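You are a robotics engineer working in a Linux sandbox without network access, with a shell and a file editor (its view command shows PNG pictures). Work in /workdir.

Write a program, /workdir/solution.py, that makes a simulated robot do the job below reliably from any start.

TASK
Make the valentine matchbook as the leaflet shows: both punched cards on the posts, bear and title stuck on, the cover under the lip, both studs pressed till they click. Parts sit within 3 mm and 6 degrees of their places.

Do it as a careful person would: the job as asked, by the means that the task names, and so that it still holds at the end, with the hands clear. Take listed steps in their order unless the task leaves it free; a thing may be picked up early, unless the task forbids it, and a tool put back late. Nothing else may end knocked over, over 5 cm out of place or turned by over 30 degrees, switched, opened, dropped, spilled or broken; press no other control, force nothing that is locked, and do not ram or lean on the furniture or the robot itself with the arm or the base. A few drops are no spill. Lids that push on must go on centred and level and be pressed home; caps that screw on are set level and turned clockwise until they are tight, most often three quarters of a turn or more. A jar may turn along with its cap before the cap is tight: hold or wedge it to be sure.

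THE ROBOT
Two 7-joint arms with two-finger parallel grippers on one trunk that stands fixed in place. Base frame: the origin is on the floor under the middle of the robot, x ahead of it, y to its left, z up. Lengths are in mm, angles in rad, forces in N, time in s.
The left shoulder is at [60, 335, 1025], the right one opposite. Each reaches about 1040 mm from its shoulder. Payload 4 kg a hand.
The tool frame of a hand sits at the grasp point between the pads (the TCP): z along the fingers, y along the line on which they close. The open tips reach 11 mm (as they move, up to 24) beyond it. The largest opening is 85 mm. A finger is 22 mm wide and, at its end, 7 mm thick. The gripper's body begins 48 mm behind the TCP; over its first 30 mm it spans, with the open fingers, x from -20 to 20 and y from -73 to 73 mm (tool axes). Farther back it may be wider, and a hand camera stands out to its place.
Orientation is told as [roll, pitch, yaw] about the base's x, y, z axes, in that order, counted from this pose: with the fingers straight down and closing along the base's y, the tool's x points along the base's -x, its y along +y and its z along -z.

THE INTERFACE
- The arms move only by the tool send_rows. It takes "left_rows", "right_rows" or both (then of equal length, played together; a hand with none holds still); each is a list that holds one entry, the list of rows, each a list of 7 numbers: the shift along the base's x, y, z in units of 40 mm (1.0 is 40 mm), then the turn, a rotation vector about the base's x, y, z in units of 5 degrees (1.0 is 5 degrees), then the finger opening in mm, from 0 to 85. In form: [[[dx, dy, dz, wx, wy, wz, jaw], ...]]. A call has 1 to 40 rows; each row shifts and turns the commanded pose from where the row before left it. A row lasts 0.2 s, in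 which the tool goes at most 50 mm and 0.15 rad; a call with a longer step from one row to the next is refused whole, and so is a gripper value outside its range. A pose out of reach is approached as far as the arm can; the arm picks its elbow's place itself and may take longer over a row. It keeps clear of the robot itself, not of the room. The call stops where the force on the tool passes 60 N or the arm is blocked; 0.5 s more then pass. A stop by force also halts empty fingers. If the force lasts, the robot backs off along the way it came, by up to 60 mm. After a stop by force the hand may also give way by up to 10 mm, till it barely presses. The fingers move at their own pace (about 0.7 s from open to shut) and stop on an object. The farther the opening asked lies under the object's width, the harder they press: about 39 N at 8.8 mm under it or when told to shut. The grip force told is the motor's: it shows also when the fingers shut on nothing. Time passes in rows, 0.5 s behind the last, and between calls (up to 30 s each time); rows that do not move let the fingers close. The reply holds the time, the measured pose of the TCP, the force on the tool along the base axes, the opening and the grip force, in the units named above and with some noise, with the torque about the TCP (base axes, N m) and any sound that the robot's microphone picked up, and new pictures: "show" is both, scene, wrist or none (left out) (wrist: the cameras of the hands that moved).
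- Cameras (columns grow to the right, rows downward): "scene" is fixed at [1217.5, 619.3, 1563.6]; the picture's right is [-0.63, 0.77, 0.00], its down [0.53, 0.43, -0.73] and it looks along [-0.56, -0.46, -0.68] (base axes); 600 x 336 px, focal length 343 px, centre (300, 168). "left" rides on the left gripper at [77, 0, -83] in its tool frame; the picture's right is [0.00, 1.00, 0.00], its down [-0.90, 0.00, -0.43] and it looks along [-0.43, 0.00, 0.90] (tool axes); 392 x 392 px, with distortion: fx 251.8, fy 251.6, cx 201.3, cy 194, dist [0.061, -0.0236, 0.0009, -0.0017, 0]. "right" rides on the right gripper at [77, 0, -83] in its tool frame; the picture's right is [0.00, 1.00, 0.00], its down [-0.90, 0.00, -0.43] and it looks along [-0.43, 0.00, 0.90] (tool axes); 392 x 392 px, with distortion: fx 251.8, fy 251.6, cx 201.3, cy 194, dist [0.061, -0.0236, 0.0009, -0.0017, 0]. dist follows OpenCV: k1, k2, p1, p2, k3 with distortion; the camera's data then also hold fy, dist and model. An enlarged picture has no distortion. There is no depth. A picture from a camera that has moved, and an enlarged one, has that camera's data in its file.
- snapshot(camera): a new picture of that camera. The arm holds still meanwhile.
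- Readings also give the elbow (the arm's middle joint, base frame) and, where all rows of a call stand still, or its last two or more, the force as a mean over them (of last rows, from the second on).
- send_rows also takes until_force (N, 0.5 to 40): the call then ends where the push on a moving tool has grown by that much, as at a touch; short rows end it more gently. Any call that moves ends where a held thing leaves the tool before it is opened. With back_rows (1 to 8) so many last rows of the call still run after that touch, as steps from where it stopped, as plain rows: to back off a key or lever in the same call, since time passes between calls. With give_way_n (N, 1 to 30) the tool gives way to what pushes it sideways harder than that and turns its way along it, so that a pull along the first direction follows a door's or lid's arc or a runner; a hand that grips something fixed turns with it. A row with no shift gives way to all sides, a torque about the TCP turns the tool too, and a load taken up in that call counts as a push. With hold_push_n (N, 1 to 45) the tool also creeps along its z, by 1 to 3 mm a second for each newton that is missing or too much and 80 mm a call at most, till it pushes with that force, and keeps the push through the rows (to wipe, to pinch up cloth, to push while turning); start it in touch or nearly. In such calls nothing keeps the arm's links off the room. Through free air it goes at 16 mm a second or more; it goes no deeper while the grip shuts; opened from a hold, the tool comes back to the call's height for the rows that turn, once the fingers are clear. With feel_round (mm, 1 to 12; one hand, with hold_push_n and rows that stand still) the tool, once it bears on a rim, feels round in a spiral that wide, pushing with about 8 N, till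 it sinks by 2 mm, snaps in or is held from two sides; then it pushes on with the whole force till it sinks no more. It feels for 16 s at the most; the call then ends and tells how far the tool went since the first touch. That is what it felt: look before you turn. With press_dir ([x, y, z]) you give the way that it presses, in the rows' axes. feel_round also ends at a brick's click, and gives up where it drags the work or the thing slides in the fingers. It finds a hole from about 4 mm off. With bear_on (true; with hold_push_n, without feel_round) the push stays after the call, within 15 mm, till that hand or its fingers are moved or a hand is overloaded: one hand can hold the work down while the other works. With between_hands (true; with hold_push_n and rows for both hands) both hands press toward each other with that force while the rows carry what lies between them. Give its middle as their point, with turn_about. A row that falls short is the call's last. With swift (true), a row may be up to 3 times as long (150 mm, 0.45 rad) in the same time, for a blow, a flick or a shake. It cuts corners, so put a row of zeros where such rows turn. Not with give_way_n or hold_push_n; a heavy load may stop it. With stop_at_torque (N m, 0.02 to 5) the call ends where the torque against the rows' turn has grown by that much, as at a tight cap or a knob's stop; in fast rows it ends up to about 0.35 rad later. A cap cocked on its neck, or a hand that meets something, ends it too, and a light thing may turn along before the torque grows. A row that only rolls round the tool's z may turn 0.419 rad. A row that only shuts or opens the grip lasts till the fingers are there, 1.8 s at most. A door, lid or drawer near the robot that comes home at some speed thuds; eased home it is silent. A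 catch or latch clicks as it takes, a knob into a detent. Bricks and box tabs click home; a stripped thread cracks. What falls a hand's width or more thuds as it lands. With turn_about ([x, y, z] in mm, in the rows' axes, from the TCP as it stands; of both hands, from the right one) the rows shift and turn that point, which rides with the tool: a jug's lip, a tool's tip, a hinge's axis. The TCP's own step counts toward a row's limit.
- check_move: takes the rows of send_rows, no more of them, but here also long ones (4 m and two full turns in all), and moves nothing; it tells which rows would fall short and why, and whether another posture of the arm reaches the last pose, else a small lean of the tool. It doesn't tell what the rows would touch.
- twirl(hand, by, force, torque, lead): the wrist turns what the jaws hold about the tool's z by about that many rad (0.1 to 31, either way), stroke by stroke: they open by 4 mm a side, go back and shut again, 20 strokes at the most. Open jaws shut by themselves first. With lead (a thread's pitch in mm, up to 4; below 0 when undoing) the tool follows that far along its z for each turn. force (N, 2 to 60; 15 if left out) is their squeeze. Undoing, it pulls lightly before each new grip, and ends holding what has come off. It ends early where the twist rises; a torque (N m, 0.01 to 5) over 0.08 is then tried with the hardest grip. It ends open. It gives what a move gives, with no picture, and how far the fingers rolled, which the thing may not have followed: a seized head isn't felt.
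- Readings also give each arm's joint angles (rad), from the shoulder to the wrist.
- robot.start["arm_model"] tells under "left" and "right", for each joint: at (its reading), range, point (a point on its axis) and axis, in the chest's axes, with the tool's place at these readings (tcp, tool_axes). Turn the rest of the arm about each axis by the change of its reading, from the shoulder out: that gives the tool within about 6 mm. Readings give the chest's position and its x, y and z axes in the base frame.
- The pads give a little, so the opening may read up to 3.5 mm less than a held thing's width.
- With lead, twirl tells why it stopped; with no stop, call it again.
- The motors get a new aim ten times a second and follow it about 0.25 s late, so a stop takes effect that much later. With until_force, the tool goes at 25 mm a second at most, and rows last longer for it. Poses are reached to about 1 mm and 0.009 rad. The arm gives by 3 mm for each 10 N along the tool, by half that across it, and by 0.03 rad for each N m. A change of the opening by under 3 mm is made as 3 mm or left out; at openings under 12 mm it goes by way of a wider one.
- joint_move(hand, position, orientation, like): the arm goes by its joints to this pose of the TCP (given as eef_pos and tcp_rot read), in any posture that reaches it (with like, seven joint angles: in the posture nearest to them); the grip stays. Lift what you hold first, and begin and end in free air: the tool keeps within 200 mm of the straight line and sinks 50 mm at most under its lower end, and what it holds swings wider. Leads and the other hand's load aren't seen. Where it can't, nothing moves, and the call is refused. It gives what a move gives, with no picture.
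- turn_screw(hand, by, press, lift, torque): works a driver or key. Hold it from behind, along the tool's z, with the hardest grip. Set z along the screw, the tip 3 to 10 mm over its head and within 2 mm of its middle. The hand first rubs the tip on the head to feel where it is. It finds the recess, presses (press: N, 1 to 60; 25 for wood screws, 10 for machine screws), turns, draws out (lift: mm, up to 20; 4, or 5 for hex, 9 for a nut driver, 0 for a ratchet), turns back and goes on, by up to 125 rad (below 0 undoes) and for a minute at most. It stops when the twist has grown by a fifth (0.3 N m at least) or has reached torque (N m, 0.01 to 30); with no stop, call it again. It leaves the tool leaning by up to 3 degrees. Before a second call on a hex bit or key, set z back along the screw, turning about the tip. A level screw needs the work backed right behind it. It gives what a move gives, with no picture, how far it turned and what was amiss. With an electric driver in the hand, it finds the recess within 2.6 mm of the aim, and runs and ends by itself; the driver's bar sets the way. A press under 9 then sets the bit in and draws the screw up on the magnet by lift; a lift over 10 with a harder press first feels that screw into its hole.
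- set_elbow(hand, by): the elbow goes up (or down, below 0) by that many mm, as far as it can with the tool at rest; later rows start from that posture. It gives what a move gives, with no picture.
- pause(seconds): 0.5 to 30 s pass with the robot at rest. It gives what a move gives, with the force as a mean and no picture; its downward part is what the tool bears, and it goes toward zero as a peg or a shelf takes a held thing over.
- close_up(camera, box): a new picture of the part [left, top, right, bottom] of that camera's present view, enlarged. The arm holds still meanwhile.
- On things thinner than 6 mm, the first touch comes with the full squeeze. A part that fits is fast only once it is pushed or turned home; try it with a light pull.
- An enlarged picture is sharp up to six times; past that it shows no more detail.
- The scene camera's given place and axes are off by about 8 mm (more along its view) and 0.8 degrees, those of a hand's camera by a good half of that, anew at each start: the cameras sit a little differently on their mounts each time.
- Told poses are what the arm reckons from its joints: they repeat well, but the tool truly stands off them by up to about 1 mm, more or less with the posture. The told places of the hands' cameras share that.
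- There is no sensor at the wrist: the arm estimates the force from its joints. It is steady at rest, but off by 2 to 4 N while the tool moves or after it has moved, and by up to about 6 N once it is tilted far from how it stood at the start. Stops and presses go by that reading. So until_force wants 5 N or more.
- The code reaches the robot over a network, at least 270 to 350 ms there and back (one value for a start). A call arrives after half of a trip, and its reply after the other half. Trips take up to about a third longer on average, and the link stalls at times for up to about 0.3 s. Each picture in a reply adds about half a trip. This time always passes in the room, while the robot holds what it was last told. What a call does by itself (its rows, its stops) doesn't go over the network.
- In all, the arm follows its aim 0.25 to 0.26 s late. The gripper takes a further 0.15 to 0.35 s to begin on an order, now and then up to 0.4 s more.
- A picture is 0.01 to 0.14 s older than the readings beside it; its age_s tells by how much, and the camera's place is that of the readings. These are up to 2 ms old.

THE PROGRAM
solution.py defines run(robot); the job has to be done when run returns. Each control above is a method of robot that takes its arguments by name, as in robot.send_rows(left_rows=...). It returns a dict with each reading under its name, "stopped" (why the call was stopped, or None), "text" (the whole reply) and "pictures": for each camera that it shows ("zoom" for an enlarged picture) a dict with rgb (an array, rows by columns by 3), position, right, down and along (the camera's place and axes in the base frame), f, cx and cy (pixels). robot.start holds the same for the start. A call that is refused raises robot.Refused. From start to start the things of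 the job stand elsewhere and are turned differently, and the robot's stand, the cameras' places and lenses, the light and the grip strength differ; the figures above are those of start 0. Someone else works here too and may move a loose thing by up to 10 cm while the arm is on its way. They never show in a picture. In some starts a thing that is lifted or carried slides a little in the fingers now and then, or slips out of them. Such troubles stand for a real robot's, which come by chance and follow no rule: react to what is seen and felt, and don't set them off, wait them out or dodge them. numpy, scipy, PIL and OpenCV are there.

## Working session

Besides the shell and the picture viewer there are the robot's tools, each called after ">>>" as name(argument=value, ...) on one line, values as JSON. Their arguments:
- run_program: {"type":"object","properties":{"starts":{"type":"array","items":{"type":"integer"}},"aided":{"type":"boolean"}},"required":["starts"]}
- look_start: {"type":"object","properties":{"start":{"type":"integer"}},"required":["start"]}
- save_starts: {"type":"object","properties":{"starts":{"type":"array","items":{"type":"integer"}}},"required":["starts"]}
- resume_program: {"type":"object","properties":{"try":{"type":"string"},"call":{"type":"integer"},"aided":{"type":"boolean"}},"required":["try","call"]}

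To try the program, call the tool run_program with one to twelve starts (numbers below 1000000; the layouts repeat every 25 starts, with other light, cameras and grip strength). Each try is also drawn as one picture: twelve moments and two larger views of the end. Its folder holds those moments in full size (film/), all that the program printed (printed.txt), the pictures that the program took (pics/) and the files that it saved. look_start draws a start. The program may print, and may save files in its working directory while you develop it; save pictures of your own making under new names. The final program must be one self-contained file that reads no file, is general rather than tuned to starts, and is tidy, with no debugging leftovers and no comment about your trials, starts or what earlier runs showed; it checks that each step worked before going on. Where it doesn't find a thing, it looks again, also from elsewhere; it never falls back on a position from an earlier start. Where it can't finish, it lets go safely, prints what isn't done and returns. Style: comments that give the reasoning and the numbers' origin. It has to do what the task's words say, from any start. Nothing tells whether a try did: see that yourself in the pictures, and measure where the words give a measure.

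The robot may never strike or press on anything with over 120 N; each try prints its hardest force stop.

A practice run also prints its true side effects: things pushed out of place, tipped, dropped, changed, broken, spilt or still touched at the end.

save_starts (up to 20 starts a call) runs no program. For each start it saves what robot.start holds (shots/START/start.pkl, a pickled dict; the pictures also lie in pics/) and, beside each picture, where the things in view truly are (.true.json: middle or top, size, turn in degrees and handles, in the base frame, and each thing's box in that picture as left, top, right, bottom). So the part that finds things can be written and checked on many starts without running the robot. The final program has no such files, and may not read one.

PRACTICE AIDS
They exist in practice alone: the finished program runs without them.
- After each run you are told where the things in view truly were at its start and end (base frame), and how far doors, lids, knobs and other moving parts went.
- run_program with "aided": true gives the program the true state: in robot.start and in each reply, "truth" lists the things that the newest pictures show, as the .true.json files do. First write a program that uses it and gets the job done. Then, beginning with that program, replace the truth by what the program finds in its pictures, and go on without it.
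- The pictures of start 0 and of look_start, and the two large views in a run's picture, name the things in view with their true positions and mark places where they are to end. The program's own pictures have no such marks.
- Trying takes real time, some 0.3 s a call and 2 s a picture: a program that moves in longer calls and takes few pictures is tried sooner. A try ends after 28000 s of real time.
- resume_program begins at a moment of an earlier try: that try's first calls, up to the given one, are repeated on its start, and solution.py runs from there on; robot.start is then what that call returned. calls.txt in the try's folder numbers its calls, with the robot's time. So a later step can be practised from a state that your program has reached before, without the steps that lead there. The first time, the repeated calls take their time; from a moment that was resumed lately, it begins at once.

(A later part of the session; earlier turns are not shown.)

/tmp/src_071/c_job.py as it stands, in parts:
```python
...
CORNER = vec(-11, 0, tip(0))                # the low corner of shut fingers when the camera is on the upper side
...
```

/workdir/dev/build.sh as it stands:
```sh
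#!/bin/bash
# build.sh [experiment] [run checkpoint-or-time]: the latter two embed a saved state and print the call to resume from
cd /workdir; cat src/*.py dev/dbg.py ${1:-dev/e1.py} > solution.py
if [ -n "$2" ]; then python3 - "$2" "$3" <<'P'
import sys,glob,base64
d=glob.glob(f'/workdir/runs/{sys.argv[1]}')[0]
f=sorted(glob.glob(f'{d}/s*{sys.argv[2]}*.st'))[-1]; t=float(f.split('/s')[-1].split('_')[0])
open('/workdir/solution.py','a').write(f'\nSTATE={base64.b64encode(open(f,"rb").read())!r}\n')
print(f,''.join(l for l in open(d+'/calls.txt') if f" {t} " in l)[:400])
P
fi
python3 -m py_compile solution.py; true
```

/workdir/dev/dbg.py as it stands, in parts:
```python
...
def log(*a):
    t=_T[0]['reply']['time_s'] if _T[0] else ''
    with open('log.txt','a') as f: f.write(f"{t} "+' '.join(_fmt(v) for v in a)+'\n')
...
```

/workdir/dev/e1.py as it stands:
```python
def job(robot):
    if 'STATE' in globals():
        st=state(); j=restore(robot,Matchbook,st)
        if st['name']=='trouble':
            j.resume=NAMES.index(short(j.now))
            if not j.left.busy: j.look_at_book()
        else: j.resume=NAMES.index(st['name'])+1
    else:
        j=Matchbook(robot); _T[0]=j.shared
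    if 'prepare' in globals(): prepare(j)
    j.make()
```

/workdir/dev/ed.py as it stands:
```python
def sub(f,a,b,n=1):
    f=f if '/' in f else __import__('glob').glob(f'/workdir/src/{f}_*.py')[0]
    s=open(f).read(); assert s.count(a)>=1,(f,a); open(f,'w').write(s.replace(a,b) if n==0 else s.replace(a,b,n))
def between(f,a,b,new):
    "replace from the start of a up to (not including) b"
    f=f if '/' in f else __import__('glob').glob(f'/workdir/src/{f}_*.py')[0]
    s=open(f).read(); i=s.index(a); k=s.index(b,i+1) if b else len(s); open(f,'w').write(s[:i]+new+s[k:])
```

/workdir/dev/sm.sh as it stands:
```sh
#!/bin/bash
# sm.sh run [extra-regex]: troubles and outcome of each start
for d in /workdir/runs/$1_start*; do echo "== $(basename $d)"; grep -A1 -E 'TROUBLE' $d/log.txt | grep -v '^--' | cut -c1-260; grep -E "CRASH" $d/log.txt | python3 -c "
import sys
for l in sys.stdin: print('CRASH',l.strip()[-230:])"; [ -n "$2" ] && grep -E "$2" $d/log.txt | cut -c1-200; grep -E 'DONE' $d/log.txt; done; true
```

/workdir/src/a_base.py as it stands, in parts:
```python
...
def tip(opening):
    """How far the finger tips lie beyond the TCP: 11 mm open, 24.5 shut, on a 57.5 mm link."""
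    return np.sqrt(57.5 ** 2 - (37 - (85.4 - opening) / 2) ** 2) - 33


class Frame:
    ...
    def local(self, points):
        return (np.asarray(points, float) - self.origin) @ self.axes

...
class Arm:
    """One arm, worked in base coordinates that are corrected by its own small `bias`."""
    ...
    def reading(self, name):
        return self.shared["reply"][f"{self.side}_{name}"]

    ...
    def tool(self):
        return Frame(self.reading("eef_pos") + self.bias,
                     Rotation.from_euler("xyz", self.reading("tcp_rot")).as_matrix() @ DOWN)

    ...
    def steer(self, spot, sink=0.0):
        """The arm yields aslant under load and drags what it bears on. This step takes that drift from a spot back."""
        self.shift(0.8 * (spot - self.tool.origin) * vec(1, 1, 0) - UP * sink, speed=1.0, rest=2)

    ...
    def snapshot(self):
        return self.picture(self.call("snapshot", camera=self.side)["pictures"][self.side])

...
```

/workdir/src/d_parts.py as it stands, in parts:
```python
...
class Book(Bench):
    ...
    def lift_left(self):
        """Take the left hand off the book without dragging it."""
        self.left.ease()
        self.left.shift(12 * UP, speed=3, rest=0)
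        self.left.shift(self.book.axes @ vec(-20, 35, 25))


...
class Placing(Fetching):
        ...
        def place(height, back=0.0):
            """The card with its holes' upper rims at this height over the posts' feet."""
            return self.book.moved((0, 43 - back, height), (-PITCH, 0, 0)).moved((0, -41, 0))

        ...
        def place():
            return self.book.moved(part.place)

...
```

```bash
cd /workdir; cat dev/e7.py; cat > dev/e8.py <<'E'
exec(open('/workdir/dev/e1.py').read()) if False else None
E
cat dev/e1.py > dev/e8.py; cat >> dev/e8.py <<'E'
def prepare(j):
    send=Arm.send; on=[False]
    def s(self,rows,rest=1,**o):
        send(self,rows,rest,**o)
        t=j.book.local(self.tool(-11,0,tip(self.jaw)))
        if t[2]<25 and abs(t[0])<60 and abs(t[1]+35)<30:
            r=j.left.robot.snapshot(camera='right'); T={q['name']:q for q in r.get('truth',[])}
            log('     ',self.side,'jaw',self.jaw,'L',j.book.local(j.left.tool(CORNER)),j.left.reading('ft_force'),'R',j.book.local(j.right.tool(-11,0,tip(j.right.jaw))),j.right.reading('ft_force'),
                'spine',T.get('matchbook wrap spine',{}).get('now'),T.get('matchbook wrap front cover',{}).get('now'))
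    Arm.send=s
E
dev/build.sh dev/e8.py 072_start87 stud2
```

```text
VERBOSE=True
def job(robot):
    st=state(); j=restore(robot,Matchbook,st); L,R=j.left,j.right
    j.fold_lip()
/workdir/runs/072_start87/s0777.6_stud2.st 366 777.6 s send_rows
```

>>> resume_program(try="runs/072_start87", call=366, aided=true)

```text
start 87: the program ran to its end; ended at 879 s after 67 calls; force stops 0; side effects: none; picture: runs/073_start87/film.png
truly, at the start (base frame, mm): blue punched card middle [725.0, 155.0, 771.0], turned 178.0 degrees; pink punched card middle [725.0, -275.0, 771.0], turned -178.0 degrees; padded bear sticker middle [630.0, 138.0, 771.0], turned 180.0 degrees; padded title sticker middle [630.0, -295.0, 771.0], turned 180.0 degrees; red press stud middle [634.0, -9.0, 766.0], turned 163.0 degrees; red press stud middle [758.0, -90.0, 766.0], turned 4.0 degrees; matchbook leaflet middle [675.0, 463.0, 883.0], turned -95.0 degrees; matchbook wrap front cover middle [690.0, -133.0, 768.0], turned to -0.0 degrees (shut 90.0, open 0.0); matchbook wrap spine middle [690.0, -86.0, 768.0], turned to -0.0 degrees (shut 90.0, open 0.0); matchbook wrap lip middle [690.0, 41.0, 768.0], turned to 0.0 degrees (shut 90.0, open 0.0); grey project board middle [685.0, -60.0, 760.0], turned -90.0 degrees; matchbook wrap foot fold middle [690.0, 26.0, 768.0], turned to 0.0 degrees (shut 90.0, open 0.0); matchbook wrap middle [690.0, -30.0, 768.0], turned 180.0 degrees
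truly, at the end (base frame, mm): blue punched card middle [689.0, -28.0, 770.0], turned 180.0 degrees; padded bear sticker middle [689.0, -37.0, 773.0], turned 179.0 degrees; padded title sticker middle [690.0, -65.0, 777.0], turned 180.0 degrees; red press stud middle [671.0, 13.0, 780.0], turned 102.0 degrees; red press stud middle [707.0, 13.0, 780.0], turned 9.0 degrees; matchbook leaflet middle [675.0, 463.0, 883.0], turned -95.0 degrees
truly, parts that move: matchbook wrap front cover turns from 90 (shut) to 0 (open) degrees: -0 at the start, -0 to 95.4 on the way, 92 at the end; matchbook wrap spine turns from 90 (shut) to 0 (open) degrees: -0 at the start, -1.1 to 118.9 on the way, 87.5 at the end; matchbook wrap lip turns from 90 (shut) to 0 (open) degrees: 0 at the start, 0 to 96 on the way, 76.9 at the end; matchbook wrap foot fold turns from 90 (shut) to 0 (open) degrees: 0 at the start, 0 to 115.8 on the way, 101 at the end
```

```bash
cd /workdir; cut -c1-200 runs/073_start87/log.txt
```

```text
784.6 rest left [-41.0, 21.0, -44.0, 76.0, 14.0, 88.0, 89.0]
786.9 book coarse <[-0.75, -0.49, 7.3] y0.10 t0.0> 0.88
786.9 book <[-0.95, 2.61, 0.05] y-0.04 t0.0> 79
786.9    TRUE wrap foot fold:100.9 | wrap front cover:92.6 | wrap lip:77.1 | wrap spine:86.9 | wrap:[690, -29, 768] y180.0 t0
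786.9 misplaced title <[-57.63, -232.43, -5.82] y0.07 t0.0>
792.2 locate title <[-58.28, -263.78, 3.18] y0.03 t0.0> 0.92
801.1 gripped right [0.0, 0.0, 0.0] 3.20 56.00 16.80 [0.34, 0.34, -0.46] [-0.1, 1.2, 1.0]
806.3       right jaw 53.00 L [-211.61, 457.74, 307.04] [1.7, 0.8, -0.8] R [0.84, -34.32, 14.66] [-1.2, 1.9, 1.2] spine 86.90 92.60
806.3 book <[-0.55, 1.71, -0.01] y-0.06 t0.0> 48
816.4       right jaw 53.00 L [-19.35, 6.91, 39.19] [0.7, 1.9, 1.1] R [-0.72, -33.92, 12.79] [-0.2, 1.4, 1.0] spine 86.90 92.60
818.4       right jaw 53.00 L [-19.35, 6.91, 39.19] [0.8, 2.0, 1.1] R [0.19, -34.92, 8.29] [-1.6, 2.0, 2.3] spine 86.90 92.60
820.3       right jaw 53.00 L [-19.35, 6.91, 39.29] [0.8, 1.9, 1.1] R [0.26, -33.37, 6.31] [0.4, 1.0, 1.7] spine 88.20 92.40
820.3 lowered [-0.13, 0.88, 1.4] [0.4, 1.0, 1.7]
822.9       left jaw 0 L [-0.47, -31.68, 22.68] [0.5, 0.5, 0.1] R [0.56, -33.67, 6.51] [0.2, 1.0, 1.7] spine 88.00 92.30
825.7       left jaw 0 L [-0.47, -31.58, 12.68] [0.4, 0.0, 1.4] R [0.53, -33.71, 6.39] [0.2, 0.8, 1.6] spine 88.20 92.20
827.9       left jaw 0 L [-0.67, -31.48, 11.58] [0.3, -0.6, 1.5] R [0.43, -33.71, 6.39] [0.2, 0.9, 1.7] spine 88.20 92.20
830.1       left jaw 0 L [-0.55, -31.49, 10.89] [0.4, -0.6, 2.6] R [0.43, -33.71, 6.29] [0.4, 0.9, 1.4] spine 88.20 92.60
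832.3       left jaw 0 L [-0.65, -31.49, 10.69] [0.3, -0.5, 4.4] R [0.43, -33.71, 6.19] [0.5, 0.8, 0.9] spine 88.20 92.60
834.5       left jaw 0 L [-0.6, -31.51, 10.62] [-0.2, -0.2, 5.8] R [0.43, -33.71, 6.19] [0.6, 0.7, 0.6] spine 88.20 92.70
834.5 pinned [-0.6, 3.49, 1.62] [-0.2, -0.2, 5.8] [0.6, 0.7, 0.6]
837.3       right jaw 63.00 L [-0.17, -31.65, 8.96] [-0.1, -0.9, 2.5] R [0.42, -35.28, 7.66] [0.2, 1.0, 0.8] spine 86.80 93.80
839.3       right jaw 63.00 L [-0.06, -31.69, 9.09] [0.0, -0.9, 2.6] R [0.22, -35.38, 6.86] [-1.6, 1.4, 0.0] spine 86.80 93.60
841.2       left jaw 0 L [-0.16, -31.69, 9.09] [0.1, -1.0, 2.7] R [0.22, -35.38, 6.96] [-1.6, 1.4, -0.1] spine 86.80 93.60
843.5       left jaw 0 L [-0.06, -31.69, 8.79] [0.0, -1.0, 4.4] R [0.22, -35.38, 6.96] [-1.6, 1.4, 0.0] spine 86.70 94.00
845.7       left jaw 0 L [-0.03, -31.72, 8.62] [-0.2, -0.8, 6.2] R [0.22, -35.38, 6.96] [-1.6, 1.4, -0.1] spine 86.70 94.20
847.6       left jaw 0 L [-0.08, -30.94, 8.56] [0.5, -1.5, 6.0] R [0.22, -35.38, 6.96] [-1.7, 1.4, -0.1] spine 90.20 90.60
849.6       left jaw 0 L [-0.17, -30.99, 8.53] [0.3, -0.6, 6.1] R [0.22, -35.38, 6.96] [-1.6, 1.4, 0.0] spine 89.60 91.30
851.6       left jaw 0 L [-0.31, -31.54, 8.6] [0.3, -0.7, 5.1] R [0.22, -35.38, 6.96] [-1.5, 1.4, 0.0] spine 86.80 94.00
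851.6 pressed [-0.31, 3.46, -0.4] [0.3, -0.7, 5.1]
853.6       left jaw 0 L [-0.89, -30.68, 8.93] [0.5, -1.1, 2.8] R [0.22, -35.28, 6.96] [-1.6, 1.3, 0.0] spine 91.00 89.70
856.0       left jaw 0 L [-0.63, -30.34, 21.2] [0.9, -0.5, -1.0] R [0.32, -35.38, 6.76] [-1.7, 1.5, 0.8] spine 90.60 90.20
858.6 stripper [-1.6, 1.3, 1.6] [0.22, -0.58, -2.34]
866.5 rest left [-39.0, 21.0, -41.0, 76.0, 13.0, 88.0, 90.0]
868.6 book coarse <[-2.56, -0.28, 7.3] y-0.06 t0.0> 0.89
868.6 book <[-1.13, 0.47, -0.04] y0.09 t0.0> 77
868.6    TRUE wrap foot fold:101.0 | wrap front cover:92.0 | wrap lip:76.9 | wrap spine:87.5 | wrap:[689, -30, 768] y-180.0 t0
868.6 misplaced title <[0.5, 0.5, 0.0] y-0.75 t0.0>
868.6 CHECKPOINT title
868.6    TRUE red press stud:[671, 13, 780] y102.0 t0 | red press stud:[707, 13, 780] y9.0 t0 | title sticker:[690, -65, 777] y180.0 t0
868.6    HINGE end spine 87.5 cover 92.0 foot 101.0 lip 76.9 | [689.0, -30.0, 768.0] y-180.0 t0
868.6 DONE
875.2 rest left [-39.0, 21.0, -41.0, 77.0, 13.0, 88.0, 90.0]
879.3 rest right [-51.0, 27.0, -64.0, 76.0, 24.0, 91.0, 80.0]
```

```bash
cd /workdir; cat > /tmp/e.py <<'E'
exec(open('/workdir/dev/ed.py').read())
between('d','        for _ in range(4):                  # the cover goes along','        self.lift_left()\n        log("stripper"','''        log("pressed", place().local(self.left.tool(CORNER)), self.left.reading("ft_force"))
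        for sink in (0, -0.7, -0.7, -0.7, -0.7):    # the cover goes along with the finger, and a millimetre skews its spine by 8 degrees
            self.left.steer(spot, sink)
''')
E
python3 /tmp/e.py; dev/build.sh dev/e8.py 072_start87 stud2
```

```text
/workdir/runs/072_start87/s0777.6_stud2.st 366 777.6 s send_rows
```

>>> resume_program(try="runs/072_start87", call=366, aided=true)

```text
start 87: the program ran to its end; ended at 889 s after 77 calls; force stops 0; side effects: none; picture: runs/074_start87/film.png
truly, at the start (base frame, mm): blue punched card middle [725.0, 155.0, 771.0], turned 178.0 degrees; pink punched card middle [725.0, -275.0, 771.0], turned -178.0 degrees; padded bear sticker middle [630.0, 138.0, 771.0], turned 180.0 degrees; padded title sticker middle [630.0, -295.0, 771.0], turned 180.0 degrees; red press stud middle [634.0, -9.0, 766.0], turned 163.0 degrees; red press stud middle [758.0, -90.0, 766.0], turned 4.0 degrees; matchbook leaflet middle [675.0, 463.0, 883.0], turned -95.0 degrees; matchbook wrap front cover middle [690.0, -133.0, 768.0], turned to -0.0 degrees (shut 90.0, open 0.0); matchbook wrap spine middle [690.0, -86.0, 768.0], turned to -0.0 degrees (shut 90.0, open 0.0); matchbook wrap lip middle [690.0, 41.0, 768.0], turned to 0.0 degrees (shut 90.0, open 0.0); grey project board middle [685.0, -60.0, 760.0], turned -90.0 degrees; matchbook wrap foot fold middle [690.0, 26.0, 768.0], turned to 0.0 degrees (shut 90.0, open 0.0); matchbook wrap middle [690.0, -30.0, 768.0], turned 180.0 degrees
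truly, at the end (base frame, mm): padded title sticker middle [689.0, -64.0, 777.0], turned 179.0 degrees; red press stud middle [671.0, 15.0, 780.0], turned 101.0 degrees; red press stud middle [707.0, 14.0, 780.0], turned 8.0 degrees; matchbook leaflet middle [675.0, 463.0, 883.0], turned -95.0 degrees
truly, parts that move: matchbook wrap front cover turns from 90 (shut) to 0 (open) degrees: -0 at the start, -0 to 99.5 on the way, 94.4 at the end; matchbook wrap spine turns from 90 (shut) to 0 (open) degrees: -0 at the start, -0 to 87.5 on the way, 85.1 at the end; matchbook wrap lip turns from 90 (shut) to 0 (open) degrees: 0 at the start, 0 to 77.1 on the way, 76.9 at the end; matchbook wrap foot fold turns from 90 (shut) to 0 (open) degrees: 0 at the start, 0 to 101 on the way, 101 at the end; heart matchbook cover turns from 0 (shut) to 165 (open) degrees: -0 at the start, -0 to -0 on the way, -0 at the end
```

```bash
cd /workdir; sed -n '/lowered/,$p' runs/074_start87/log.txt | cut -c1-170; dev/build.sh dev/e8.py 071_start76 stud2
```

```text
819.7 lowered [0.32, -0.62, 1.51] [-1.0, 2.2, 1.4]
822.2       left jaw 0 L [-0.45, -31.95, 23.33] [-0.7, 0.2, 0.6] R [0.54, -35.05, 6.92] [-1.0, 2.3, 1.6] spine 87.20 92.30
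825.1       left jaw 0 L [-0.17, -31.8, 12.99] [-0.6, -0.3, 1.1] R [0.54, -34.95, 6.92] [-1.1, 2.3, 1.6] spine 87.20 92.30
827.4       left jaw 0 L [-0.19, -31.71, 11.99] [-0.8, -1.0, 1.1] R [0.54, -34.95, 6.92] [-1.0, 2.3, 1.6] spine 87.20 92.30
829.5       left jaw 0 L [-0.17, -31.7, 11.19] [-0.6, -1.4, 1.4] R [0.56, -35.05, 6.92] [-1.0, 2.3, 1.5] spine 87.20 92.30
831.7       left jaw 0 L [-0.15, -31.74, 10.72] [-0.7, -1.4, 2.7] R [0.55, -35.0, 6.51] [-0.9, 2.2, 0.4] spine 87.50 93.30
833.9       left jaw 0 L [-0.05, -31.64, 10.72] [-0.8, -1.4, 3.8] R [0.43, -35.1, 6.61] [-0.9, 2.2, -0.3] spine 87.50 93.30
836.1       left jaw 0 L [-0.06, -31.69, 10.56] [-1.2, -1.1, 4.9] R [0.43, -35.1, 6.61] [-0.7, 2.1, -0.8] spine 87.50 93.30
838.2       left jaw 0 L [-0.06, -31.69, 10.46] [-1.7, -0.7, 6.2] R [0.43, -35.1, 6.51] [-0.6, 1.9, -1.0] spine 87.20 93.60
838.2 pinned [-0.06, 3.31, 1.46] [-1.7, -0.7, 6.2] [-0.6, 1.9, -1.0]
841.0       right jaw 63.00 L [0.45, -32.33, 8.62] [-0.1, -1.4, 3.3] R [0.32, -36.67, 8.07] [-0.7, 1.0, 0.7] spine 82.10 98.60
843.0       right jaw 63.00 L [0.65, -32.43, 8.72] [0.2, -1.5, 3.1] R [0.32, -36.47, 7.07] [-0.6, 1.8, -0.2] spine 82.10 98.60
844.9       left jaw 0 L [0.38, -31.74, 8.44] [1.0, -2.2, 3.3] R [0.32, -36.47, 7.17] [-0.6, 1.8, -0.2] spine 85.40 95.40
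847.1       left jaw 0 L [0.35, -31.66, 8.34] [0.4, -1.6, 4.4] R [0.32, -36.47, 7.17] [-0.6, 1.8, -0.2] spine 85.30 95.50
849.3       left jaw 0 L [0.29, -31.38, 8.27] [0.8, -2.3, 5.3] R [0.32, -36.47, 7.17] [-0.7, 1.8, -0.1] spine 86.60 94.20
851.5       left jaw 0 L [0.42, -31.8, 8.09] [0.4, -1.4, 6.6] R [0.32, -36.47, 7.27] [-0.6, 1.9, -0.3] spine 83.00 97.80
851.5 pressed [0.42, 3.2, -0.91] [0.4, -1.4, 6.6]
853.5       left jaw 0 L [0.43, -32.01, 8.1] [0.6, -1.7, 6.5] R [0.32, -36.47, 7.27] [-0.6, 1.9, -0.3] spine 81.90 98.90
855.4       left jaw 0 L [0.43, -32.01, 8.1] [0.7, -1.8, 6.5] R [0.32, -36.47, 7.27] [-0.6, 1.8, -0.2] spine 81.30 99.50
857.4       left jaw 0 L [0.22, -31.87, 8.17] [1.3, -2.2, 5.6] R [0.32, -36.47, 7.17] [-0.6, 1.9, -0.2] spine 81.30 99.50
859.4       left jaw 0 L [-0.08, -31.78, 8.47] [1.6, -2.2, 4.4] R [0.32, -36.47, 7.17] [-0.5, 1.9, -0.3] spine 81.60 99.10
861.4       left jaw 0 L [-0.92, -31.07, 8.56] [1.0, -2.5, 4.4] R [0.32, -36.47, 7.17] [-0.5, 1.8, -0.3] spine 84.40 96.40
863.4       left jaw 0 L [-1.03, -30.7, 8.77] [0.9, -1.9, 1.9] R [0.32, -36.57, 7.17] [-0.6, 1.9, -0.2] spine 85.40 95.30
865.7       left jaw 0 L [-0.92, -30.67, 20.96] [0.3, -1.8, -1.7] R [0.42, -36.57, 7.27] [-0.4, 2.0, 0.2] spine 85.30 94.20
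868.3 stripper [-0.5, 1.9, 0.3] [0.33, -1.57, -1.73]
876.2 rest left [-41.0, 21.0, -43.0, 77.0, 14.0, 87.0, 90.0]
878.2 book coarse <[-2.62, 0.04, 7.3] y-0.04 t0.0> 0.88
878.2 book <[-1.62, 1.83, -0.03] y-0.62 t0.0> 78
878.2    TRUE wrap foot fold:101.0 | wrap front cover:94.4 | wrap lip:76.9 | wrap spine:85.1 | wrap:[689, -29, 768] y179.0 t0
878.2 misplaced title <[0.5, -0.0, 0.0] y0.00 t0.0>
878.2 CHECKPOINT title
878.2    TRUE red press stud:[671, 15, 780] y101.0 t0 | red press stud:[707, 14, 780] y8.0 t0 | title sticker:[689, -64, 777] y179.0 t1
878.2    HINGE end spine 85.1 cover 94.4 foot 101.0 lip 76.9 | [689.0, -29.0, 768.0] y179.0 t0
878.2 DONE
884.7 rest left [-41.0, 21.0, -43.0, 76.0, 14.0, 88.0, 89.0]
888.8 rest right [-51.0, 27.0, -64.0, 76.0, 24.0, 91.0, 80.0]
/workdir/runs/071_start76/s0685.2_stud2.st 334 685.2 s send_rows
```

```bash
cd /workdir; dev/build.sh
```

```text
(no output)
```

>>> run_program(starts=[91,92,93,94,95,100,101,102,103,104,105,106], aided=true)

```text
start 91: the program ran to its end; ended at 1048 s after 492 calls; force stops 0; side effects: none; picture: runs/075_start91/film.png
truly, at the start (base frame, mm): blue punched card middle [625.0, 155.0, 771.0], turned 178.0 degrees; pink punched card middle [625.0, -275.0, 771.0], turned -178.0 degrees; padded bear sticker middle [530.0, 138.0, 771.0], turned 180.0 degrees; padded title sticker middle [530.0, -295.0, 771.0], turned 180.0 degrees; red press stud middle [562.0, -198.0, 766.0], turned -81.0 degrees; red press stud middle [476.0, -76.0, 758.0], turned 137.0 degrees; matchbook wrap lip middle [590.0, 41.0, 768.0], turned to 0.0 degrees (shut 90.0, open 0.0); matchbook wrap foot fold middle [590.0, 26.0, 768.0], turned to 0.0 degrees (shut 90.0, open 0.0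); matchbook leaflet middle [573.0, 442.0, 883.0], turned -87.0 degrees; matchbook wrap middle [590.0, -30.0, 768.0], turned 180.0 degrees; matchbook wrap front cover middle [590.0, -133.0, 768.0], turned to -0.0 degrees (shut 90.0, open 0.0); matchbook wrap spine middle [590.0, -86.0, 768.0], turned to -0.0 degrees (shut 90.0, open 0.0); grey project board middle [585.0, -60.0, 760.0], turned -90.0 degrees; envelope cutout middle [863.0, 135.0, 757.0], turned -90.0 degrees
truly, at the end (base frame, mm): blue punched card middle [590.0, -16.0, 770.0], turned 177.0 degrees; pink punched card middle [589.0, -16.0, 771.0], turned 177.0 degrees; padded bear sticker middle [589.0, -25.0, 773.0], turned 176.0 degrees; padded title sticker middle [587.0, -53.0, 777.0], turned 177.0 degrees; matchbook leaflet middle [573.0, 442.0, 883.0], turned -87.0 degrees; word sticker middle [746.0, -455.0, 751.0], turned -90.0 degrees
truly, parts that move: matchbook wrap lip turns from 90 (shut) to 0 (open) degrees: 0 at the start, 0 to 94.6 on the way, 76.7 at the end; matchbook wrap foot fold turns from 90 (shut) to 0 (open) degrees: 0 at the start, 0 to 117.1 on the way, 101.2 at the end; matchbook wrap front cover turns from 90 (shut) to 0 (open) degrees: -0 at the start, -0.1 to 99.9 on the way, 96.4 at the end; matchbook wrap spine turns from 90 (shut) to 0 (open) degrees: -0 at the start, -1.7 to 118.7 on the way, 83 at the end

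start 92: the program ran to its end; ended at 864 s after 425 calls; force stops 0; side effects: none; picture: runs/075_start92/film.png
truly, at the start (base frame, mm): blue punched card middle [675.0, 155.0, 771.0], turned 178.0 degrees; pink punched card middle [675.0, -275.0, 771.0], turned -178.0 degrees; padded bear sticker middle [580.0, 138.0, 771.0], turned 180.0 degrees; padded title sticker middle [580.0, -295.0, 771.0], turned 180.0 degrees; red press stud middle [521.0, -173.0, 758.0], turned -173.0 degrees; red press stud middle [585.0, -190.0, 765.0], turned 88.0 degrees; matchbook leaflet middle [610.0, 484.0, 883.0], turned -90.0 degrees; matchbook wrap lip middle [640.0, 41.0, 768.0], turned to 0.0 degrees (shut 90.0, open 0.0); matchbook wrap foot fold middle [640.0, 26.0, 768.0], turned to 0.0 degrees (shut 90.0, open 0.0); matchbook wrap middle [640.0, -30.0, 768.0], turned 180.0 degrees; matchbook wrap front cover middle [640.0, -133.0, 768.0], turned to -0.0 degrees (shut 90.0, open 0.0); matchbook wrap spine middle [640.0, -86.0, 768.0], turned to -0.0 degrees (shut 90.0, open 0.0); grey project board middle [635.0, -60.0, 760.0], turned -90.0 degrees
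truly, at the end (base frame, mm): blue punched card middle [640.0, -27.0, 770.0], turned -179.0 degrees; padded bear sticker middle [640.0, -36.0, 773.0], turned 179.0 degrees; padded title sticker middle [641.0, -64.0, 777.0], turned -180.0 degrees; red press stud middle [658.0, 14.0, 780.0], turned -128.0 degrees; red press stud middle [622.0, 14.0, 780.0], turned 47.0 degrees; matchbook leaflet middle [610.0, 484.0, 883.0], turned -90.0 degrees
truly, parts that move: matchbook wrap lip turns from 90 (shut) to 0 (open) degrees: 0 at the start, -1.4 to 95.4 on the way, 77 at the end; matchbook wrap foot fold turns from 90 (shut) to 0 (open) degrees: 0 at the start, 0 to 115.8 on the way, 101 at the end; matchbook wrap front cover turns from 90 (shut) to 0 (open) degrees: -0 at the start, -0.1 to 98.5 on the way, 90.4 at the end; matchbook wrap spine turns from 90 (shut) to 0 (open) degrees: -0 at the start, -1.2 to 118.6 on the way, 89.2 at the end

start 93: the program ran to its end; ended at 807 s after 404 calls; force stops 0; side effects: none; picture: runs/075_start93/film.png
truly, at the start (base frame, mm): blue punched card middle [675.0, 205.0, 771.0], turned 178.0 degrees; pink punched card middle [675.0, -225.0, 771.0], turned -178.0 degrees; padded bear sticker middle [580.0, 188.0, 771.0], turned 180.0 degrees; padded title sticker middle [580.0, -245.0, 771.0], turned 180.0 degrees; red press stud middle [579.0, 95.0, 766.0], turned -22.0 degrees; red press stud middle [536.0, -163.0, 766.0], turned -56.0 degrees; matchbook leaflet middle [643.0, 527.0, 883.0], turned -91.0 degrees; matchbook wrap front cover middle [640.0, -83.0, 768.0], turned to -0.0 degrees (shut 90.0, open 0.0); matchbook wrap spine middle [640.0, -36.0, 768.0], turned to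 -0.0 degrees (shut 90.0, open 0.0); matchbook wrap middle [640.0, 20.0, 768.0], turned 180.0 degrees; grey project board middle [635.0, -10.0, 760.0], turned -90.0 degrees; matchbook wrap foot fold middle [640.0, 76.0, 768.0], turned to 0.0 degrees (shut 90.0, open 0.0); matchbook wrap lip middle [640.0, 91.0, 768.0], turned to 0.0 degrees (shut 90.0, open 0.0); pink library card middle [835.0, 385.0, 750.0], turned -86.0 degrees
truly, at the end (base frame, mm): padded title sticker middle [641.0, -16.0, 777.0], turned 179.0 degrees; red press stud middle [660.0, 63.0, 780.0], turned -23.0 degrees; red press stud middle [624.0, 63.0, 780.0], turned -56.0 degrees; matchbook leaflet middle [643.0, 527.0, 883.0], turned -91.0 degrees
truly, parts that move: matchbook wrap front cover turns from 90 (shut) to 0 (open) degrees: -0 at the start, -0.1 to 95 on the way, 87.8 at the end; matchbook wrap spine turns from 90 (shut) to 0 (open) degrees: -0 at the start, -1.6 to 118.4 on the way, 91.7 at the end; matchbook wrap foot fold turns from 90 (shut) to 0 (open) degrees: 0 at the start, 0 to 116.3 on the way, 101.4 at the end; matchbook wrap lip turns from 90 (shut) to 0 (open) degrees: 0 at the start, 0 to 88.6 on the way, 76.5 at the end; heart matchbook cover turns from 0 (shut) to 165 (open) degrees: -0 at the start, -0 to -0 on the way, -0 at the end

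start 94: the program ran to its end; ended at 781 s after 390 calls; force stops 0; side effects: none; picture: runs/075_start94/film.png
truly, at the start (base frame, mm): blue punched card middle [725.0, 255.0, 771.0], turned 178.0 degrees; pink punched card middle [725.0, -175.0, 771.0], turned -178.0 degrees; padded bear sticker middle [630.0, 238.0, 771.0], turned 180.0 degrees; padded title sticker middle [630.0, -195.0, 771.0], turned 180.0 degrees; red press stud middle [671.0, -92.0, 766.0], turned -107.0 degrees; red press stud middle [632.0, -2.0, 766.0], turned 155.0 degrees; matchbook leaflet middle [671.0, 596.0, 883.0], turned -86.0 degrees; matchbook wrap front cover middle [690.0, -33.0, 768.0], turned to -0.0 degrees (shut 90.0, open 0.0); matchbook wrap spine middle [690.0, 14.0, 768.0], turned to -0.0 degrees (shut 90.0, open 0.0); matchbook wrap lip middle [690.0, 141.0, 768.0], turned to 0.0 degrees (shut 90.0, open 0.0); grey project board middle [685.0, 40.0, 760.0], turned -90.0 degrees; matchbook wrap foot fold middle [690.0, 126.0, 768.0], turned to 0.0 degrees (shut 90.0, open 0.0); matchbook wrap middle [690.0, 70.0, 768.0], turned 180.0 degrees
truly, at the end (base frame, mm): padded title sticker middle [689.0, 37.0, 777.0], turned 179.0 degrees; red press stud middle [672.0, 116.0, 780.0], turned -107.0 degrees; red press stud middle [708.0, 116.0, 780.0], turned 154.0 degrees; matchbook leaflet middle [671.0, 596.0, 883.0], turned -86.0 degrees
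truly, parts that move: matchbook wrap front cover turns from 90 (shut) to 0 (open) degrees: -0 at the start, -0 to 97.8 on the way, 93.8 at the end; matchbook wrap spine turns from 90 (shut) to 0 (open) degrees: -0 at the start, -1.2 to 118.8 on the way, 85.7 at the end; matchbook wrap lip turns from 90 (shut) to 0 (open) degrees: 0 at the start, 0 to 87.1 on the way, 76.3 at the end; matchbook wrap foot fold turns from 90 (shut) to 0 (open) degrees: 0 at the start, 0 to 117.2 on the way, 101.5 at the end; heart matchbook cover turns from 0 (shut) to 165 (open) degrees: -0 at the start, -0 to -0 on the way, -0 at the end

start 95: the program ran to its end; ended at 739 s after 342 calls; force stops 0; side effects: none; picture: runs/075_start95/film.png
truly, at the start (base frame, mm): blue punched card middle [725.0, 155.0, 771.0], turned 178.0 degrees; pink punched card middle [725.0, -275.0, 771.0], turned -178.0 degrees; padded bear sticker middle [630.0, 138.0, 771.0], turned 180.0 degrees; padded title sticker middle [630.0, -295.0, 771.0], turned 180.0 degrees; red press stud middle [802.0, 34.0, 758.0], turned -85.0 degrees; red press stud middle [577.0, -54.0, 758.0], turned -126.0 degrees; matchbook leaflet middle [688.0, 465.0, 883.0], turned -85.0 degrees; matchbook wrap front cover middle [690.0, -133.0, 768.0], turned to -0.0 degrees (shut 90.0, open 0.0); matchbook wrap spine middle [690.0, -86.0, 768.0], turned to -0.0 degrees (shut 90.0, open 0.0); matchbook wrap middle [690.0, -30.0, 768.0], turned 180.0 degrees; grey project board middle [685.0, -60.0, 760.0], turned -90.0 degrees; matchbook wrap foot fold middle [690.0, 26.0, 768.0], turned to 0.0 degrees (shut 90.0, open 0.0); matchbook wrap lip middle [690.0, 41.0, 768.0], turned to 0.0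 degrees (shut 90.0, open 0.0)
truly, at the end (base frame, mm): blue punched card middle [690.0, -35.0, 770.0], turned -179.0 degrees; pink punched card middle [690.0, -34.0, 771.0], turned -179.0 degrees; padded bear sticker middle [690.0, -44.0, 773.0], turned 180.0 degrees; padded title sticker middle [631.0, -295.0, 771.0], turned 180.0 degrees; red press stud middle [616.0, -236.0, 770.0], turned -175.0 degrees; red press stud middle [616.0, -191.0, 770.0], turned -51.0 degrees; matchbook leaflet middle [688.0, 465.0, 883.0], turned -85.0 degrees
truly, parts that move: matchbook wrap front cover turns from 90 (shut) to 0 (open) degrees: -0 at the start, -0 to 95.4 on the way, 81.5 at the end; matchbook wrap spine turns from 90 (shut) to 0 (open) degrees: -0 at the start, -1.6 to 118.9 on the way, 81.2 at the end; matchbook wrap foot fold turns from 90 (shut) to 0 (open) degrees: 0 at the start, -2.6 to 29.6 on the way, 9.2 at the end; matchbook wrap lip turns from 90 (shut) to 0 (open) degrees: 0 at the start, 0 to 143.7 on the way, 85.7 at the end

start 100: the program ran to its end; ended at 865 s after 413 calls; force stops 0; side effects: none; picture: runs/075_start100/film.png
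truly, at the start (base frame, mm): blue punched card middle [675.0, 155.0, 771.0], turned 178.0 degrees; pink punched card middle [675.0, -275.0, 771.0], turned -178.0 degrees; padded bear sticker middle [580.0, 138.0, 771.0], turned 180.0 degrees; padded title sticker middle [580.0, -295.0, 771.0], turned 180.0 degrees; red press stud middle [496.0, -331.0, 757.0], turned -90.0 degrees; red press stud middle [743.0, -141.0, 758.0], turned -2.0 degrees; matchbook wrap lip middle [640.0, 41.0, 768.0], turned to 0.0 degrees (shut 90.0, open 0.0); matchbook wrap foot fold middle [640.0, 26.0, 768.0], turned to 0.0 degrees (shut 90.0, open 0.0); matchbook wrap middle [640.0, -30.0, 768.0], turned 180.0 degrees; matchbook leaflet middle [635.0, 478.0, 883.0], turned -95.0 degrees; matchbook wrap front cover middle [640.0, -133.0, 768.0], turned to -0.0 degrees (shut 90.0, open 0.0); grey project board middle [635.0, -60.0, 760.0], turned -90.0 degrees; matchbook wrap spine middle [640.0, -86.0, 768.0], turned to -0.0 degrees (shut 90.0, open 0.0)
truly, at the end (base frame, mm): blue punched card middle [640.0, -26.0, 770.0], turned -180.0 degrees; padded bear sticker middle [640.0, -36.0, 773.0], turned 180.0 degrees; padded title sticker middle [640.0, -63.0, 777.0], turned -179.0 degrees; red press stud middle [622.0, 15.0, 780.0], turned 73.0 degrees; matchbook leaflet middle [635.0, 478.0, 883.0], turned -95.0 degrees
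truly, parts that move: matchbook wrap lip turns from 90 (shut) to 0 (open) degrees: 0 at the start, 0 to 94.6 on the way, 76.8 at the end; matchbook wrap foot fold turns from 90 (shut) to 0 (open) degrees: 0 at the start, -0.4 to 115 on the way, 101.1 at the end; matchbook wrap front cover turns from 90 (shut) to 0 (open) degrees: -0 at the start, -1 to 96.3 on the way, 91.1 at the end; matchbook wrap spine turns from 90 (shut) to 0 (open) degrees: -0 at the start, -1.6 to 118.5 on the way, 88.4 at the end

start 101: the program ran to its end; ended at 683 s after 318 calls; force stops 0; side effects: none; picture: runs/075_start101/film.png
truly, at the start (base frame, mm): blue punched card middle [675.0, 155.0, 771.0], turned 178.0 degrees; pink punched card middle [675.0, -275.0, 771.0], turned -178.0 degrees; padded bear sticker middle [580.0, 138.0, 771.0], turned 180.0 degrees; padded title sticker middle [580.0, -295.0, 771.0], turned 180.0 degrees; red press stud middle [588.0, 52.0, 766.0], turned -38.0 degrees; red press stud middle [722.0, -56.0, 766.0], turned 81.0 degrees; matchbook wrap front cover middle [640.0, -133.0, 768.0], turned to -0.0 degrees (shut 90.0, open 0.0); matchbook wrap spine middle [640.0, -86.0, 768.0], turned to -0.0 degrees (shut 90.0, open 0.0); grey project board middle [635.0, -60.0, 760.0], turned -90.0 degrees; matchbook wrap middle [640.0, -30.0, 768.0], turned 180.0 degrees; matchbook wrap foot fold middle [640.0, 26.0, 768.0], turned to 0.0 degrees (shut 90.0, open 0.0); matchbook wrap lip middle [640.0, 41.0, 768.0], turned to 0.0 degrees (shut 90.0, open 0.0); matchbook leaflet middle [633.0, 479.0, 883.0], turned -95.0 degrees; floral card scrap middle [836.0, -204.0, 756.0], turned -92.0 degrees
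truly, at the end (base frame, mm): blue punched card middle [641.0, -29.0, 770.0], turned 180.0 degrees; pink punched card middle [641.0, -29.0, 771.0], turned 180.0 degrees; padded bear sticker middle [641.0, -39.0, 773.0], turned 179.0 degrees; padded title sticker middle [580.0, -295.0, 771.0], turned 180.0 degrees; red press stud middle [565.0, -189.0, 770.0], turned -67.0 degrees; red press stud middle [565.0, -235.0, 770.0], turned 81.0 degrees; matchbook leaflet middle [633.0, 479.0, 883.0], turned -95.0 degrees
truly, parts that move: matchbook wrap front cover turns from 90 (shut) to 0 (open) degrees: -0 at the start, -0.1 to 96.6 on the way, 83.3 at the end; matchbook wrap spine turns from 90 (shut) to 0 (open) degrees: -0 at the start, -2.2 to 118.3 on the way, 77.1 at the end; matchbook wrap foot fold turns from 90 (shut) to 0 (open) degrees: 0 at the start, -0.1 to 0.7 on the way, 0.7 at the end; matchbook wrap lip turns from 90 (shut) to 0 (open) degrees: 0 at the start, 0 to 0.2 on the way, 0.2 at the end

start 102: the program ran to its end; ended at 801 s after 402 calls; force stops 0; side effects: none; picture: runs/075_start102/film.png
truly, at the start (base frame, mm): blue punched card middle [725.0, 155.0, 771.0], turned 178.0 degrees; pink punched card middle [725.0, -275.0, 771.0], turned -178.0 degrees; padded bear sticker middle [630.0, 138.0, 771.0], turned 180.0 degrees; padded title sticker middle [630.0, -295.0, 771.0], turned 180.0 degrees; red press stud middle [571.0, -313.0, 758.0], turned -37.0 degrees; red press stud middle [774.0, -146.0, 766.0], turned -28.0 degrees; matchbook wrap front cover middle [690.0, -133.0, 768.0], turned to -0.0 degrees (shut 90.0, open 0.0); matchbook wrap spine middle [690.0, -86.0, 768.0], turned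 to -0.0 degrees (shut 90.0, open 0.0); grey project board middle [685.0, -60.0, 760.0], turned -90.0 degrees; matchbook wrap middle [690.0, -30.0, 768.0], turned 180.0 degrees; matchbook leaflet middle [668.0, 481.0, 883.0], turned -88.0 degrees; matchbook wrap lip middle [690.0, 41.0, 768.0], turned to 0.0 degrees (shut 90.0, open 0.0); matchbook wrap foot fold middle [690.0, 26.0, 768.0], turned to 0.0 degrees (shut 90.0, open 0.0)
truly, at the end (base frame, mm): blue punched card middle [692.0, -31.0, 770.0], turned 180.0 degrees; padded bear sticker middle [691.0, -40.0, 773.0], turned 179.0 degrees; padded title sticker middle [692.0, -67.0, 777.0], turned 180.0 degrees; red press stud middle [710.0, 11.0, 780.0], turned -27.0 degrees; matchbook leaflet middle [668.0, 481.0, 883.0], turned -88.0 degrees
truly, parts that move: matchbook wrap front cover turns from 90 (shut) to 0 (open) degrees: -0 at the start, -0.1 to 97.9 on the way, 96.9 at the end; matchbook wrap spine turns from 90 (shut) to 0 (open) degrees: -0 at the start, -1.9 to 118.9 on the way, 82.6 at the end; matchbook wrap lip turns from 90 (shut) to 0 (open) degrees: 0 at the start, 0 to 94.7 on the way, 76.8 at the end; matchbook wrap foot fold turns from 90 (shut) to 0 (open) degrees: 0 at the start, 0 to 114 on the way, 101.1 at the end; heart matchbook cover turns from 0 (shut) to 165 (open) degrees: -0 at the start, -0 to -0 on the way, -0 at the end

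start 103: the program ran to its end; ended at 967 s after 458 calls; force stops 0; side effects: none; picture: runs/075_start103/film.png
truly, at the start (base frame, mm): blue punched card middle [725.0, 205.0, 771.0], turned 178.0 degrees; pink punched card middle [725.0, -225.0, 771.0], turned -178.0 degrees; padded bear sticker middle [630.0, 188.0, 771.0], turned 180.0 degrees; padded title sticker middle [630.0, -245.0, 771.0], turned 180.0 degrees; red press stud middle [618.0, 60.0, 766.0], turned -164.0 degrees; red press stud middle [748.0, -58.0, 766.0], turned 66.0 degrees; matchbook wrap front cover middle [690.0, -83.0, 768.0], turned to -0.0 degrees (shut 90.0, open 0.0); matchbook wrap spine middle [690.0, -36.0, 768.0], turned to -0.0 degrees (shut 90.0, open 0.0); matchbook wrap lip middle [690.0, 91.0, 768.0], turned to 0.0 degrees (shut 90.0, open 0.0); matchbook wrap foot fold middle [690.0, 76.0, 768.0], turned to 0.0 degrees (shut 90.0, open 0.0); grey project board middle [685.0, -10.0, 760.0], turned -90.0 degrees; matchbook wrap middle [690.0, 20.0, 768.0], turned 180.0 degrees; matchbook leaflet middle [710.0, 557.0, 883.0], turned -90.0 degrees
truly, at the end (base frame, mm): blue punched card middle [694.0, 22.0, 770.0], turned 179.0 degrees; padded bear sticker middle [693.0, 12.0, 773.0], turned 178.0 degrees; padded title sticker middle [693.0, -15.0, 777.0], turned 179.0 degrees; red press stud middle [712.0, 62.0, 780.0], turned -167.0 degrees; red press stud middle [676.0, 62.0, 780.0], turned 83.0 degrees; matchbook leaflet middle [710.0, 557.0, 883.0], turned -90.0 degrees
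truly, parts that move: matchbook wrap front cover turns from 90 (shut) to 0 (open) degrees: -0 at the start, -0 to 95.7 on the way, 91.4 at the end; matchbook wrap spine turns from 90 (shut) to 0 (open) degrees: -0 at the start, -1.4 to 118.6 on the way, 88.1 at the end; matchbook wrap lip turns from 90 (shut) to 0 (open) degrees: 0 at the start, 0 to 95.6 on the way, 76.9 at the end; matchbook wrap foot fold turns from 90 (shut) to 0 (open) degrees: 0 at the start, 0 to 112.4 on the way, 101.1 at the end

start 104: the program ran to its end; ended at 767 s after 386 calls; force stops 0; side effects: none; picture: runs/075_start104/film.png
truly, at the start (base frame, mm): blue punched card middle [725.0, 105.0, 771.0], turned 178.0 degrees; pink punched card middle [725.0, -325.0, 771.0], turned -178.0 degrees; padded bear sticker middle [630.0, 89.0, 771.0], turned -180.0 degrees; padded title sticker middle [630.0, -345.0, 771.0], turned -180.0 degrees; red press stud middle [773.0, -144.0, 766.0], turned 110.0 degrees; red press stud middle [587.0, -185.0, 766.0], turned -156.0 degrees; matchbook wrap front cover middle [690.0, -183.0, 768.0], turned to -0.0 degrees (shut 90.0, open 0.0); matchbook wrap spine middle [690.0, -135.0, 768.0], turned to -0.0 degrees (shut 90.0, open 0.0); matchbook leaflet middle [682.0, 408.0, 883.0], turned -93.0 degrees; grey project board middle [685.0, -110.0, 760.0], turned -90.0 degrees; matchbook wrap middle [690.0, -80.0, 768.0], turned -180.0 degrees; matchbook wrap lip middle [690.0, -9.0, 768.0], turned to 0.0 degrees (shut 90.0, open 0.0); matchbook wrap foot fold middle [690.0, -24.0, 768.0], turned to 0.0 degrees (shut 90.0, open 0.0)
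truly, at the end (base frame, mm): blue punched card middle [688.0, -78.0, 770.0], turned -179.0 degrees; padded bear sticker middle [688.0, -88.0, 773.0], turned -179.0 degrees; padded title sticker middle [688.0, -114.0, 777.0], turned -179.0 degrees; red press stud middle [706.0, -37.0, 780.0], turned 111.0 degrees; matchbook leaflet middle [682.0, 408.0, 883.0], turned -93.0 degrees
truly, parts that move: matchbook wrap front cover turns from 90 (shut) to 0 (open) degrees: -0 at the start, -1.3 to 96.3 on the way, 93.4 at the end; matchbook wrap spine turns from 90 (shut) to 0 (open) degrees: -0 at the start, -2.1 to 118.5 on the way, 86.1 at the end; matchbook wrap lip turns from 90 (shut) to 0 (open) degrees: 0 at the start, -2.4 to 95.2 on the way, 76.5 at the end; matchbook wrap foot fold turns from 90 (shut) to 0 (open) degrees: 0 at the start, -0.3 to 119.2 on the way, 101.4 at the end

start 105: the program ran to its end; ended at 806 s after 391 calls; force stops 0; side effects: none; picture: runs/075_start105/film.png
truly, at the start (base frame, mm): blue punched card middle [675.0, 105.0, 771.0], turned 178.0 degrees; pink punched card middle [675.0, -325.0, 771.0], turned -178.0 degrees; padded bear sticker middle [580.0, 88.0, 771.0], turned 180.0 degrees; padded title sticker middle [580.0, -345.0, 771.0], turned 180.0 degrees; red press stud middle [562.0, -80.0, 766.0], turned -27.0 degrees; red press stud middle [588.0, -216.0, 766.0], turned -161.0 degrees; matchbook wrap front cover middle [640.0, -183.0, 768.0], turned to -0.0 degrees (shut 90.0, open 0.0); matchbook wrap spine middle [640.0, -136.0, 768.0], turned to -0.0 degrees (shut 90.0, open 0.0); grey project board middle [635.0, -110.0, 760.0], turned -90.0 degrees; matchbook wrap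 middle [640.0, -80.0, 768.0], turned 180.0 degrees; matchbook leaflet middle [636.0, 398.0, 883.0], turned -97.0 degrees; matchbook wrap foot fold middle [640.0, -24.0, 768.0], turned to 0.0 degrees (shut 90.0, open 0.0); matchbook wrap lip middle [640.0, -9.0, 768.0], turned to 0.0 degrees (shut 90.0, open 0.0); floral card scrap middle [836.0, -254.0, 756.0], turned -92.0 degrees
truly, at the end (base frame, mm): padded title sticker middle [639.0, -114.0, 777.0], turned -179.0 degrees; red press stud middle [656.0, -34.0, 780.0], turned -27.0 degrees; red press stud middle [620.0, -34.0, 780.0], turned 154.0 degrees; matchbook leaflet middle [636.0, 398.0, 883.0], turned -97.0 degrees
truly, parts that move: matchbook wrap front cover turns from 90 (shut) to 0 (open) degrees: -0 at the start, -0.1 to 120.6 on the way, 113.9 at the end; matchbook wrap spine turns from 90 (shut) to 0 (open) degrees: -0 at the start, -2.3 to 118.6 on the way, 65.2 at the end; matchbook wrap foot fold turns from 90 (shut) to 0 (open) degrees: 0 at the start, -0.3 to 113.8 on the way, 101.3 at the end; matchbook wrap lip turns from 90 (shut) to 0 (open) degrees: 0 at the start, 0 to 94.7 on the way, 76.6 at the end; heart matchbook cover turns from 0 (shut) to 165 (open) degrees: -0 at the start, -0 to -0 on the way, -0 at the end

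start 106: the program ran to its end; ended at 810 s after 393 calls; force stops 0; side effects: none; picture: runs/075_start106/film.png
truly, at the start (base frame, mm): blue punched card middle [725.0, 155.0, 771.0], turned 178.0 degrees; pink punched card middle [725.0, -275.0, 771.0], turned -178.0 degrees; padded bear sticker middle [630.0, 139.0, 771.0], turned -180.0 degrees; padded title sticker middle [630.0, -295.0, 771.0], turned -180.0 degrees; red press stud middle [754.0, -8.0, 766.0], turned -18.0 degrees; matchbook leaflet middle [686.0, 461.0, 883.0], turned -83.0 degrees
truly, at the end (base frame, mm): blue punched card middle [690.0, -26.0, 770.0], turned 178.0 degrees; padded bear sticker middle [689.0, -34.0, 773.0], turned 178.0 degrees; padded title sticker middle [689.0, -63.0, 777.0], turned 179.0 degrees; red press stud middle [672.0, 16.0, 780.0], turned -18.0 degrees; matchbook leaflet middle [686.0, 461.0, 883.0], turned -83.0 degrees
truly, parts that move: matchbook wrap spine turns from 90 (shut) to 0 (open) degrees: -0 at the start, -1.1 to 118.8 on the way, 91.9 at the end; matchbook wrap front cover turns from 90 (shut) to 0 (open) degrees: -0 at the start, -0.1 to 95.1 on the way, 87.6 at the end; matchbook wrap foot fold turns from 90 (shut) to 0 (open) degrees: 0 at the start, 0 to 118.1 on the way, 101.4 at the end; matchbook wrap lip turns from 90 (shut) to 0 (open) degrees: 0 at the start, 0 to 86.3 on the way, 76.5 at the end
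```

```bash
cd /workdir; dev/sm.sh 075 'HINGE end'
```

```text
== 075_start100
855.3    HINGE end spine 88.4 cover 91.1 foot 101.1 lip 76.8 | [640.0, -28.0, 768.0] y-180.0 t0
855.3 DONE
== 075_start101
304.8 TROUBLE something slipped out of the left hand
304.8    TRUE bear sticker:[580, 138, 771] y180.0 t0 | blue card:[660, 81, 770] y177.0 t1 | pink card:[675, -275, 771] y-178.0 t0 | title sticker:[580, -295, 771] y180.0 t0
CRASH 666.5 CRASH make:1804>fold:1768>fold_lip:1342>seat_lip:1366>lip_error:1354 Failure("the lip's hole is not to be seen")
== 075_start102
791.5    HINGE end spine 82.6 cover 96.9 foot 101.1 lip 76.8 | [691.0, -32.0, 768.0] y180.0 t0
791.5 DONE
== 075_start103
627.9 TROUBLE something slipped out of the right hand
627.9    TRUE red press stud:[616, -140, 770] y-166.0 t0 | red press stud:[634, -86, 765] y-31.0 t90
956.1    HINGE end spine 88.1 cover 91.4 foot 101.1 lip 76.9 | [694.0, 19.0, 768.0] y180.0 t0
956.1 DONE
== 075_start104
757.1    HINGE end spine 86.1 cover 93.4 foot 101.4 lip 76.5 | [688.0, -80.0, 768.0] y-179.0 t0
757.1 DONE
== 075_start105
795.8    HINGE end spine 65.2 cover 113.9 foot 101.3 lip 76.6 | [638.0, -77.0, 768.0] y-180.0 t0
795.8 DONE
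== 075_start106
799.4    HINGE end spine 91.9 cover 87.6 foot 101.4 lip 76.5 | [690.0, -27.0, 768.0] y179.0 t0
799.4 DONE
== 075_start91
165.2 TROUBLE something slipped out of the right hand
165.2    TRUE red press stud:[512, -140, 766] y6.0 t180 | red press stud:[562, -198, 766] y-81.0 t0
853.9 TROUBLE the stud does not click into its post
853.9    TRUE red press stud:[574, 11, 793] y-80.0 t4 | red press stud:[611, 24, 780] y-26.0 t0
1037.7    HINGE end spine 83.0 cover 96.4 foot 101.2 lip 76.7 | [590.0, -17.0, 768.0] y177.0 t0
1037.7 DONE
== 075_start92
853.6    HINGE end spine 89.2 cover 90.4 foot 101.0 lip 77.0 | [641.0, -29.0, 768.0] y-180.0 t0
853.6 DONE
== 075_start93
796.4    HINGE end spine 91.7 cover 87.8 foot 101.4 lip 76.5 | None yNone tNone
796.4 DONE
== 075_start94
770.1    HINGE end spine 85.7 cover 93.8 foot 101.5 lip 76.3 | None yNone tNone
770.1 DONE
== 075_start95
CRASH 721.0 CRASH make:1804>fold:1768>fold_lip:1342>seat_lip:1376 Failure("the lip's holes do not come over the posts")
```

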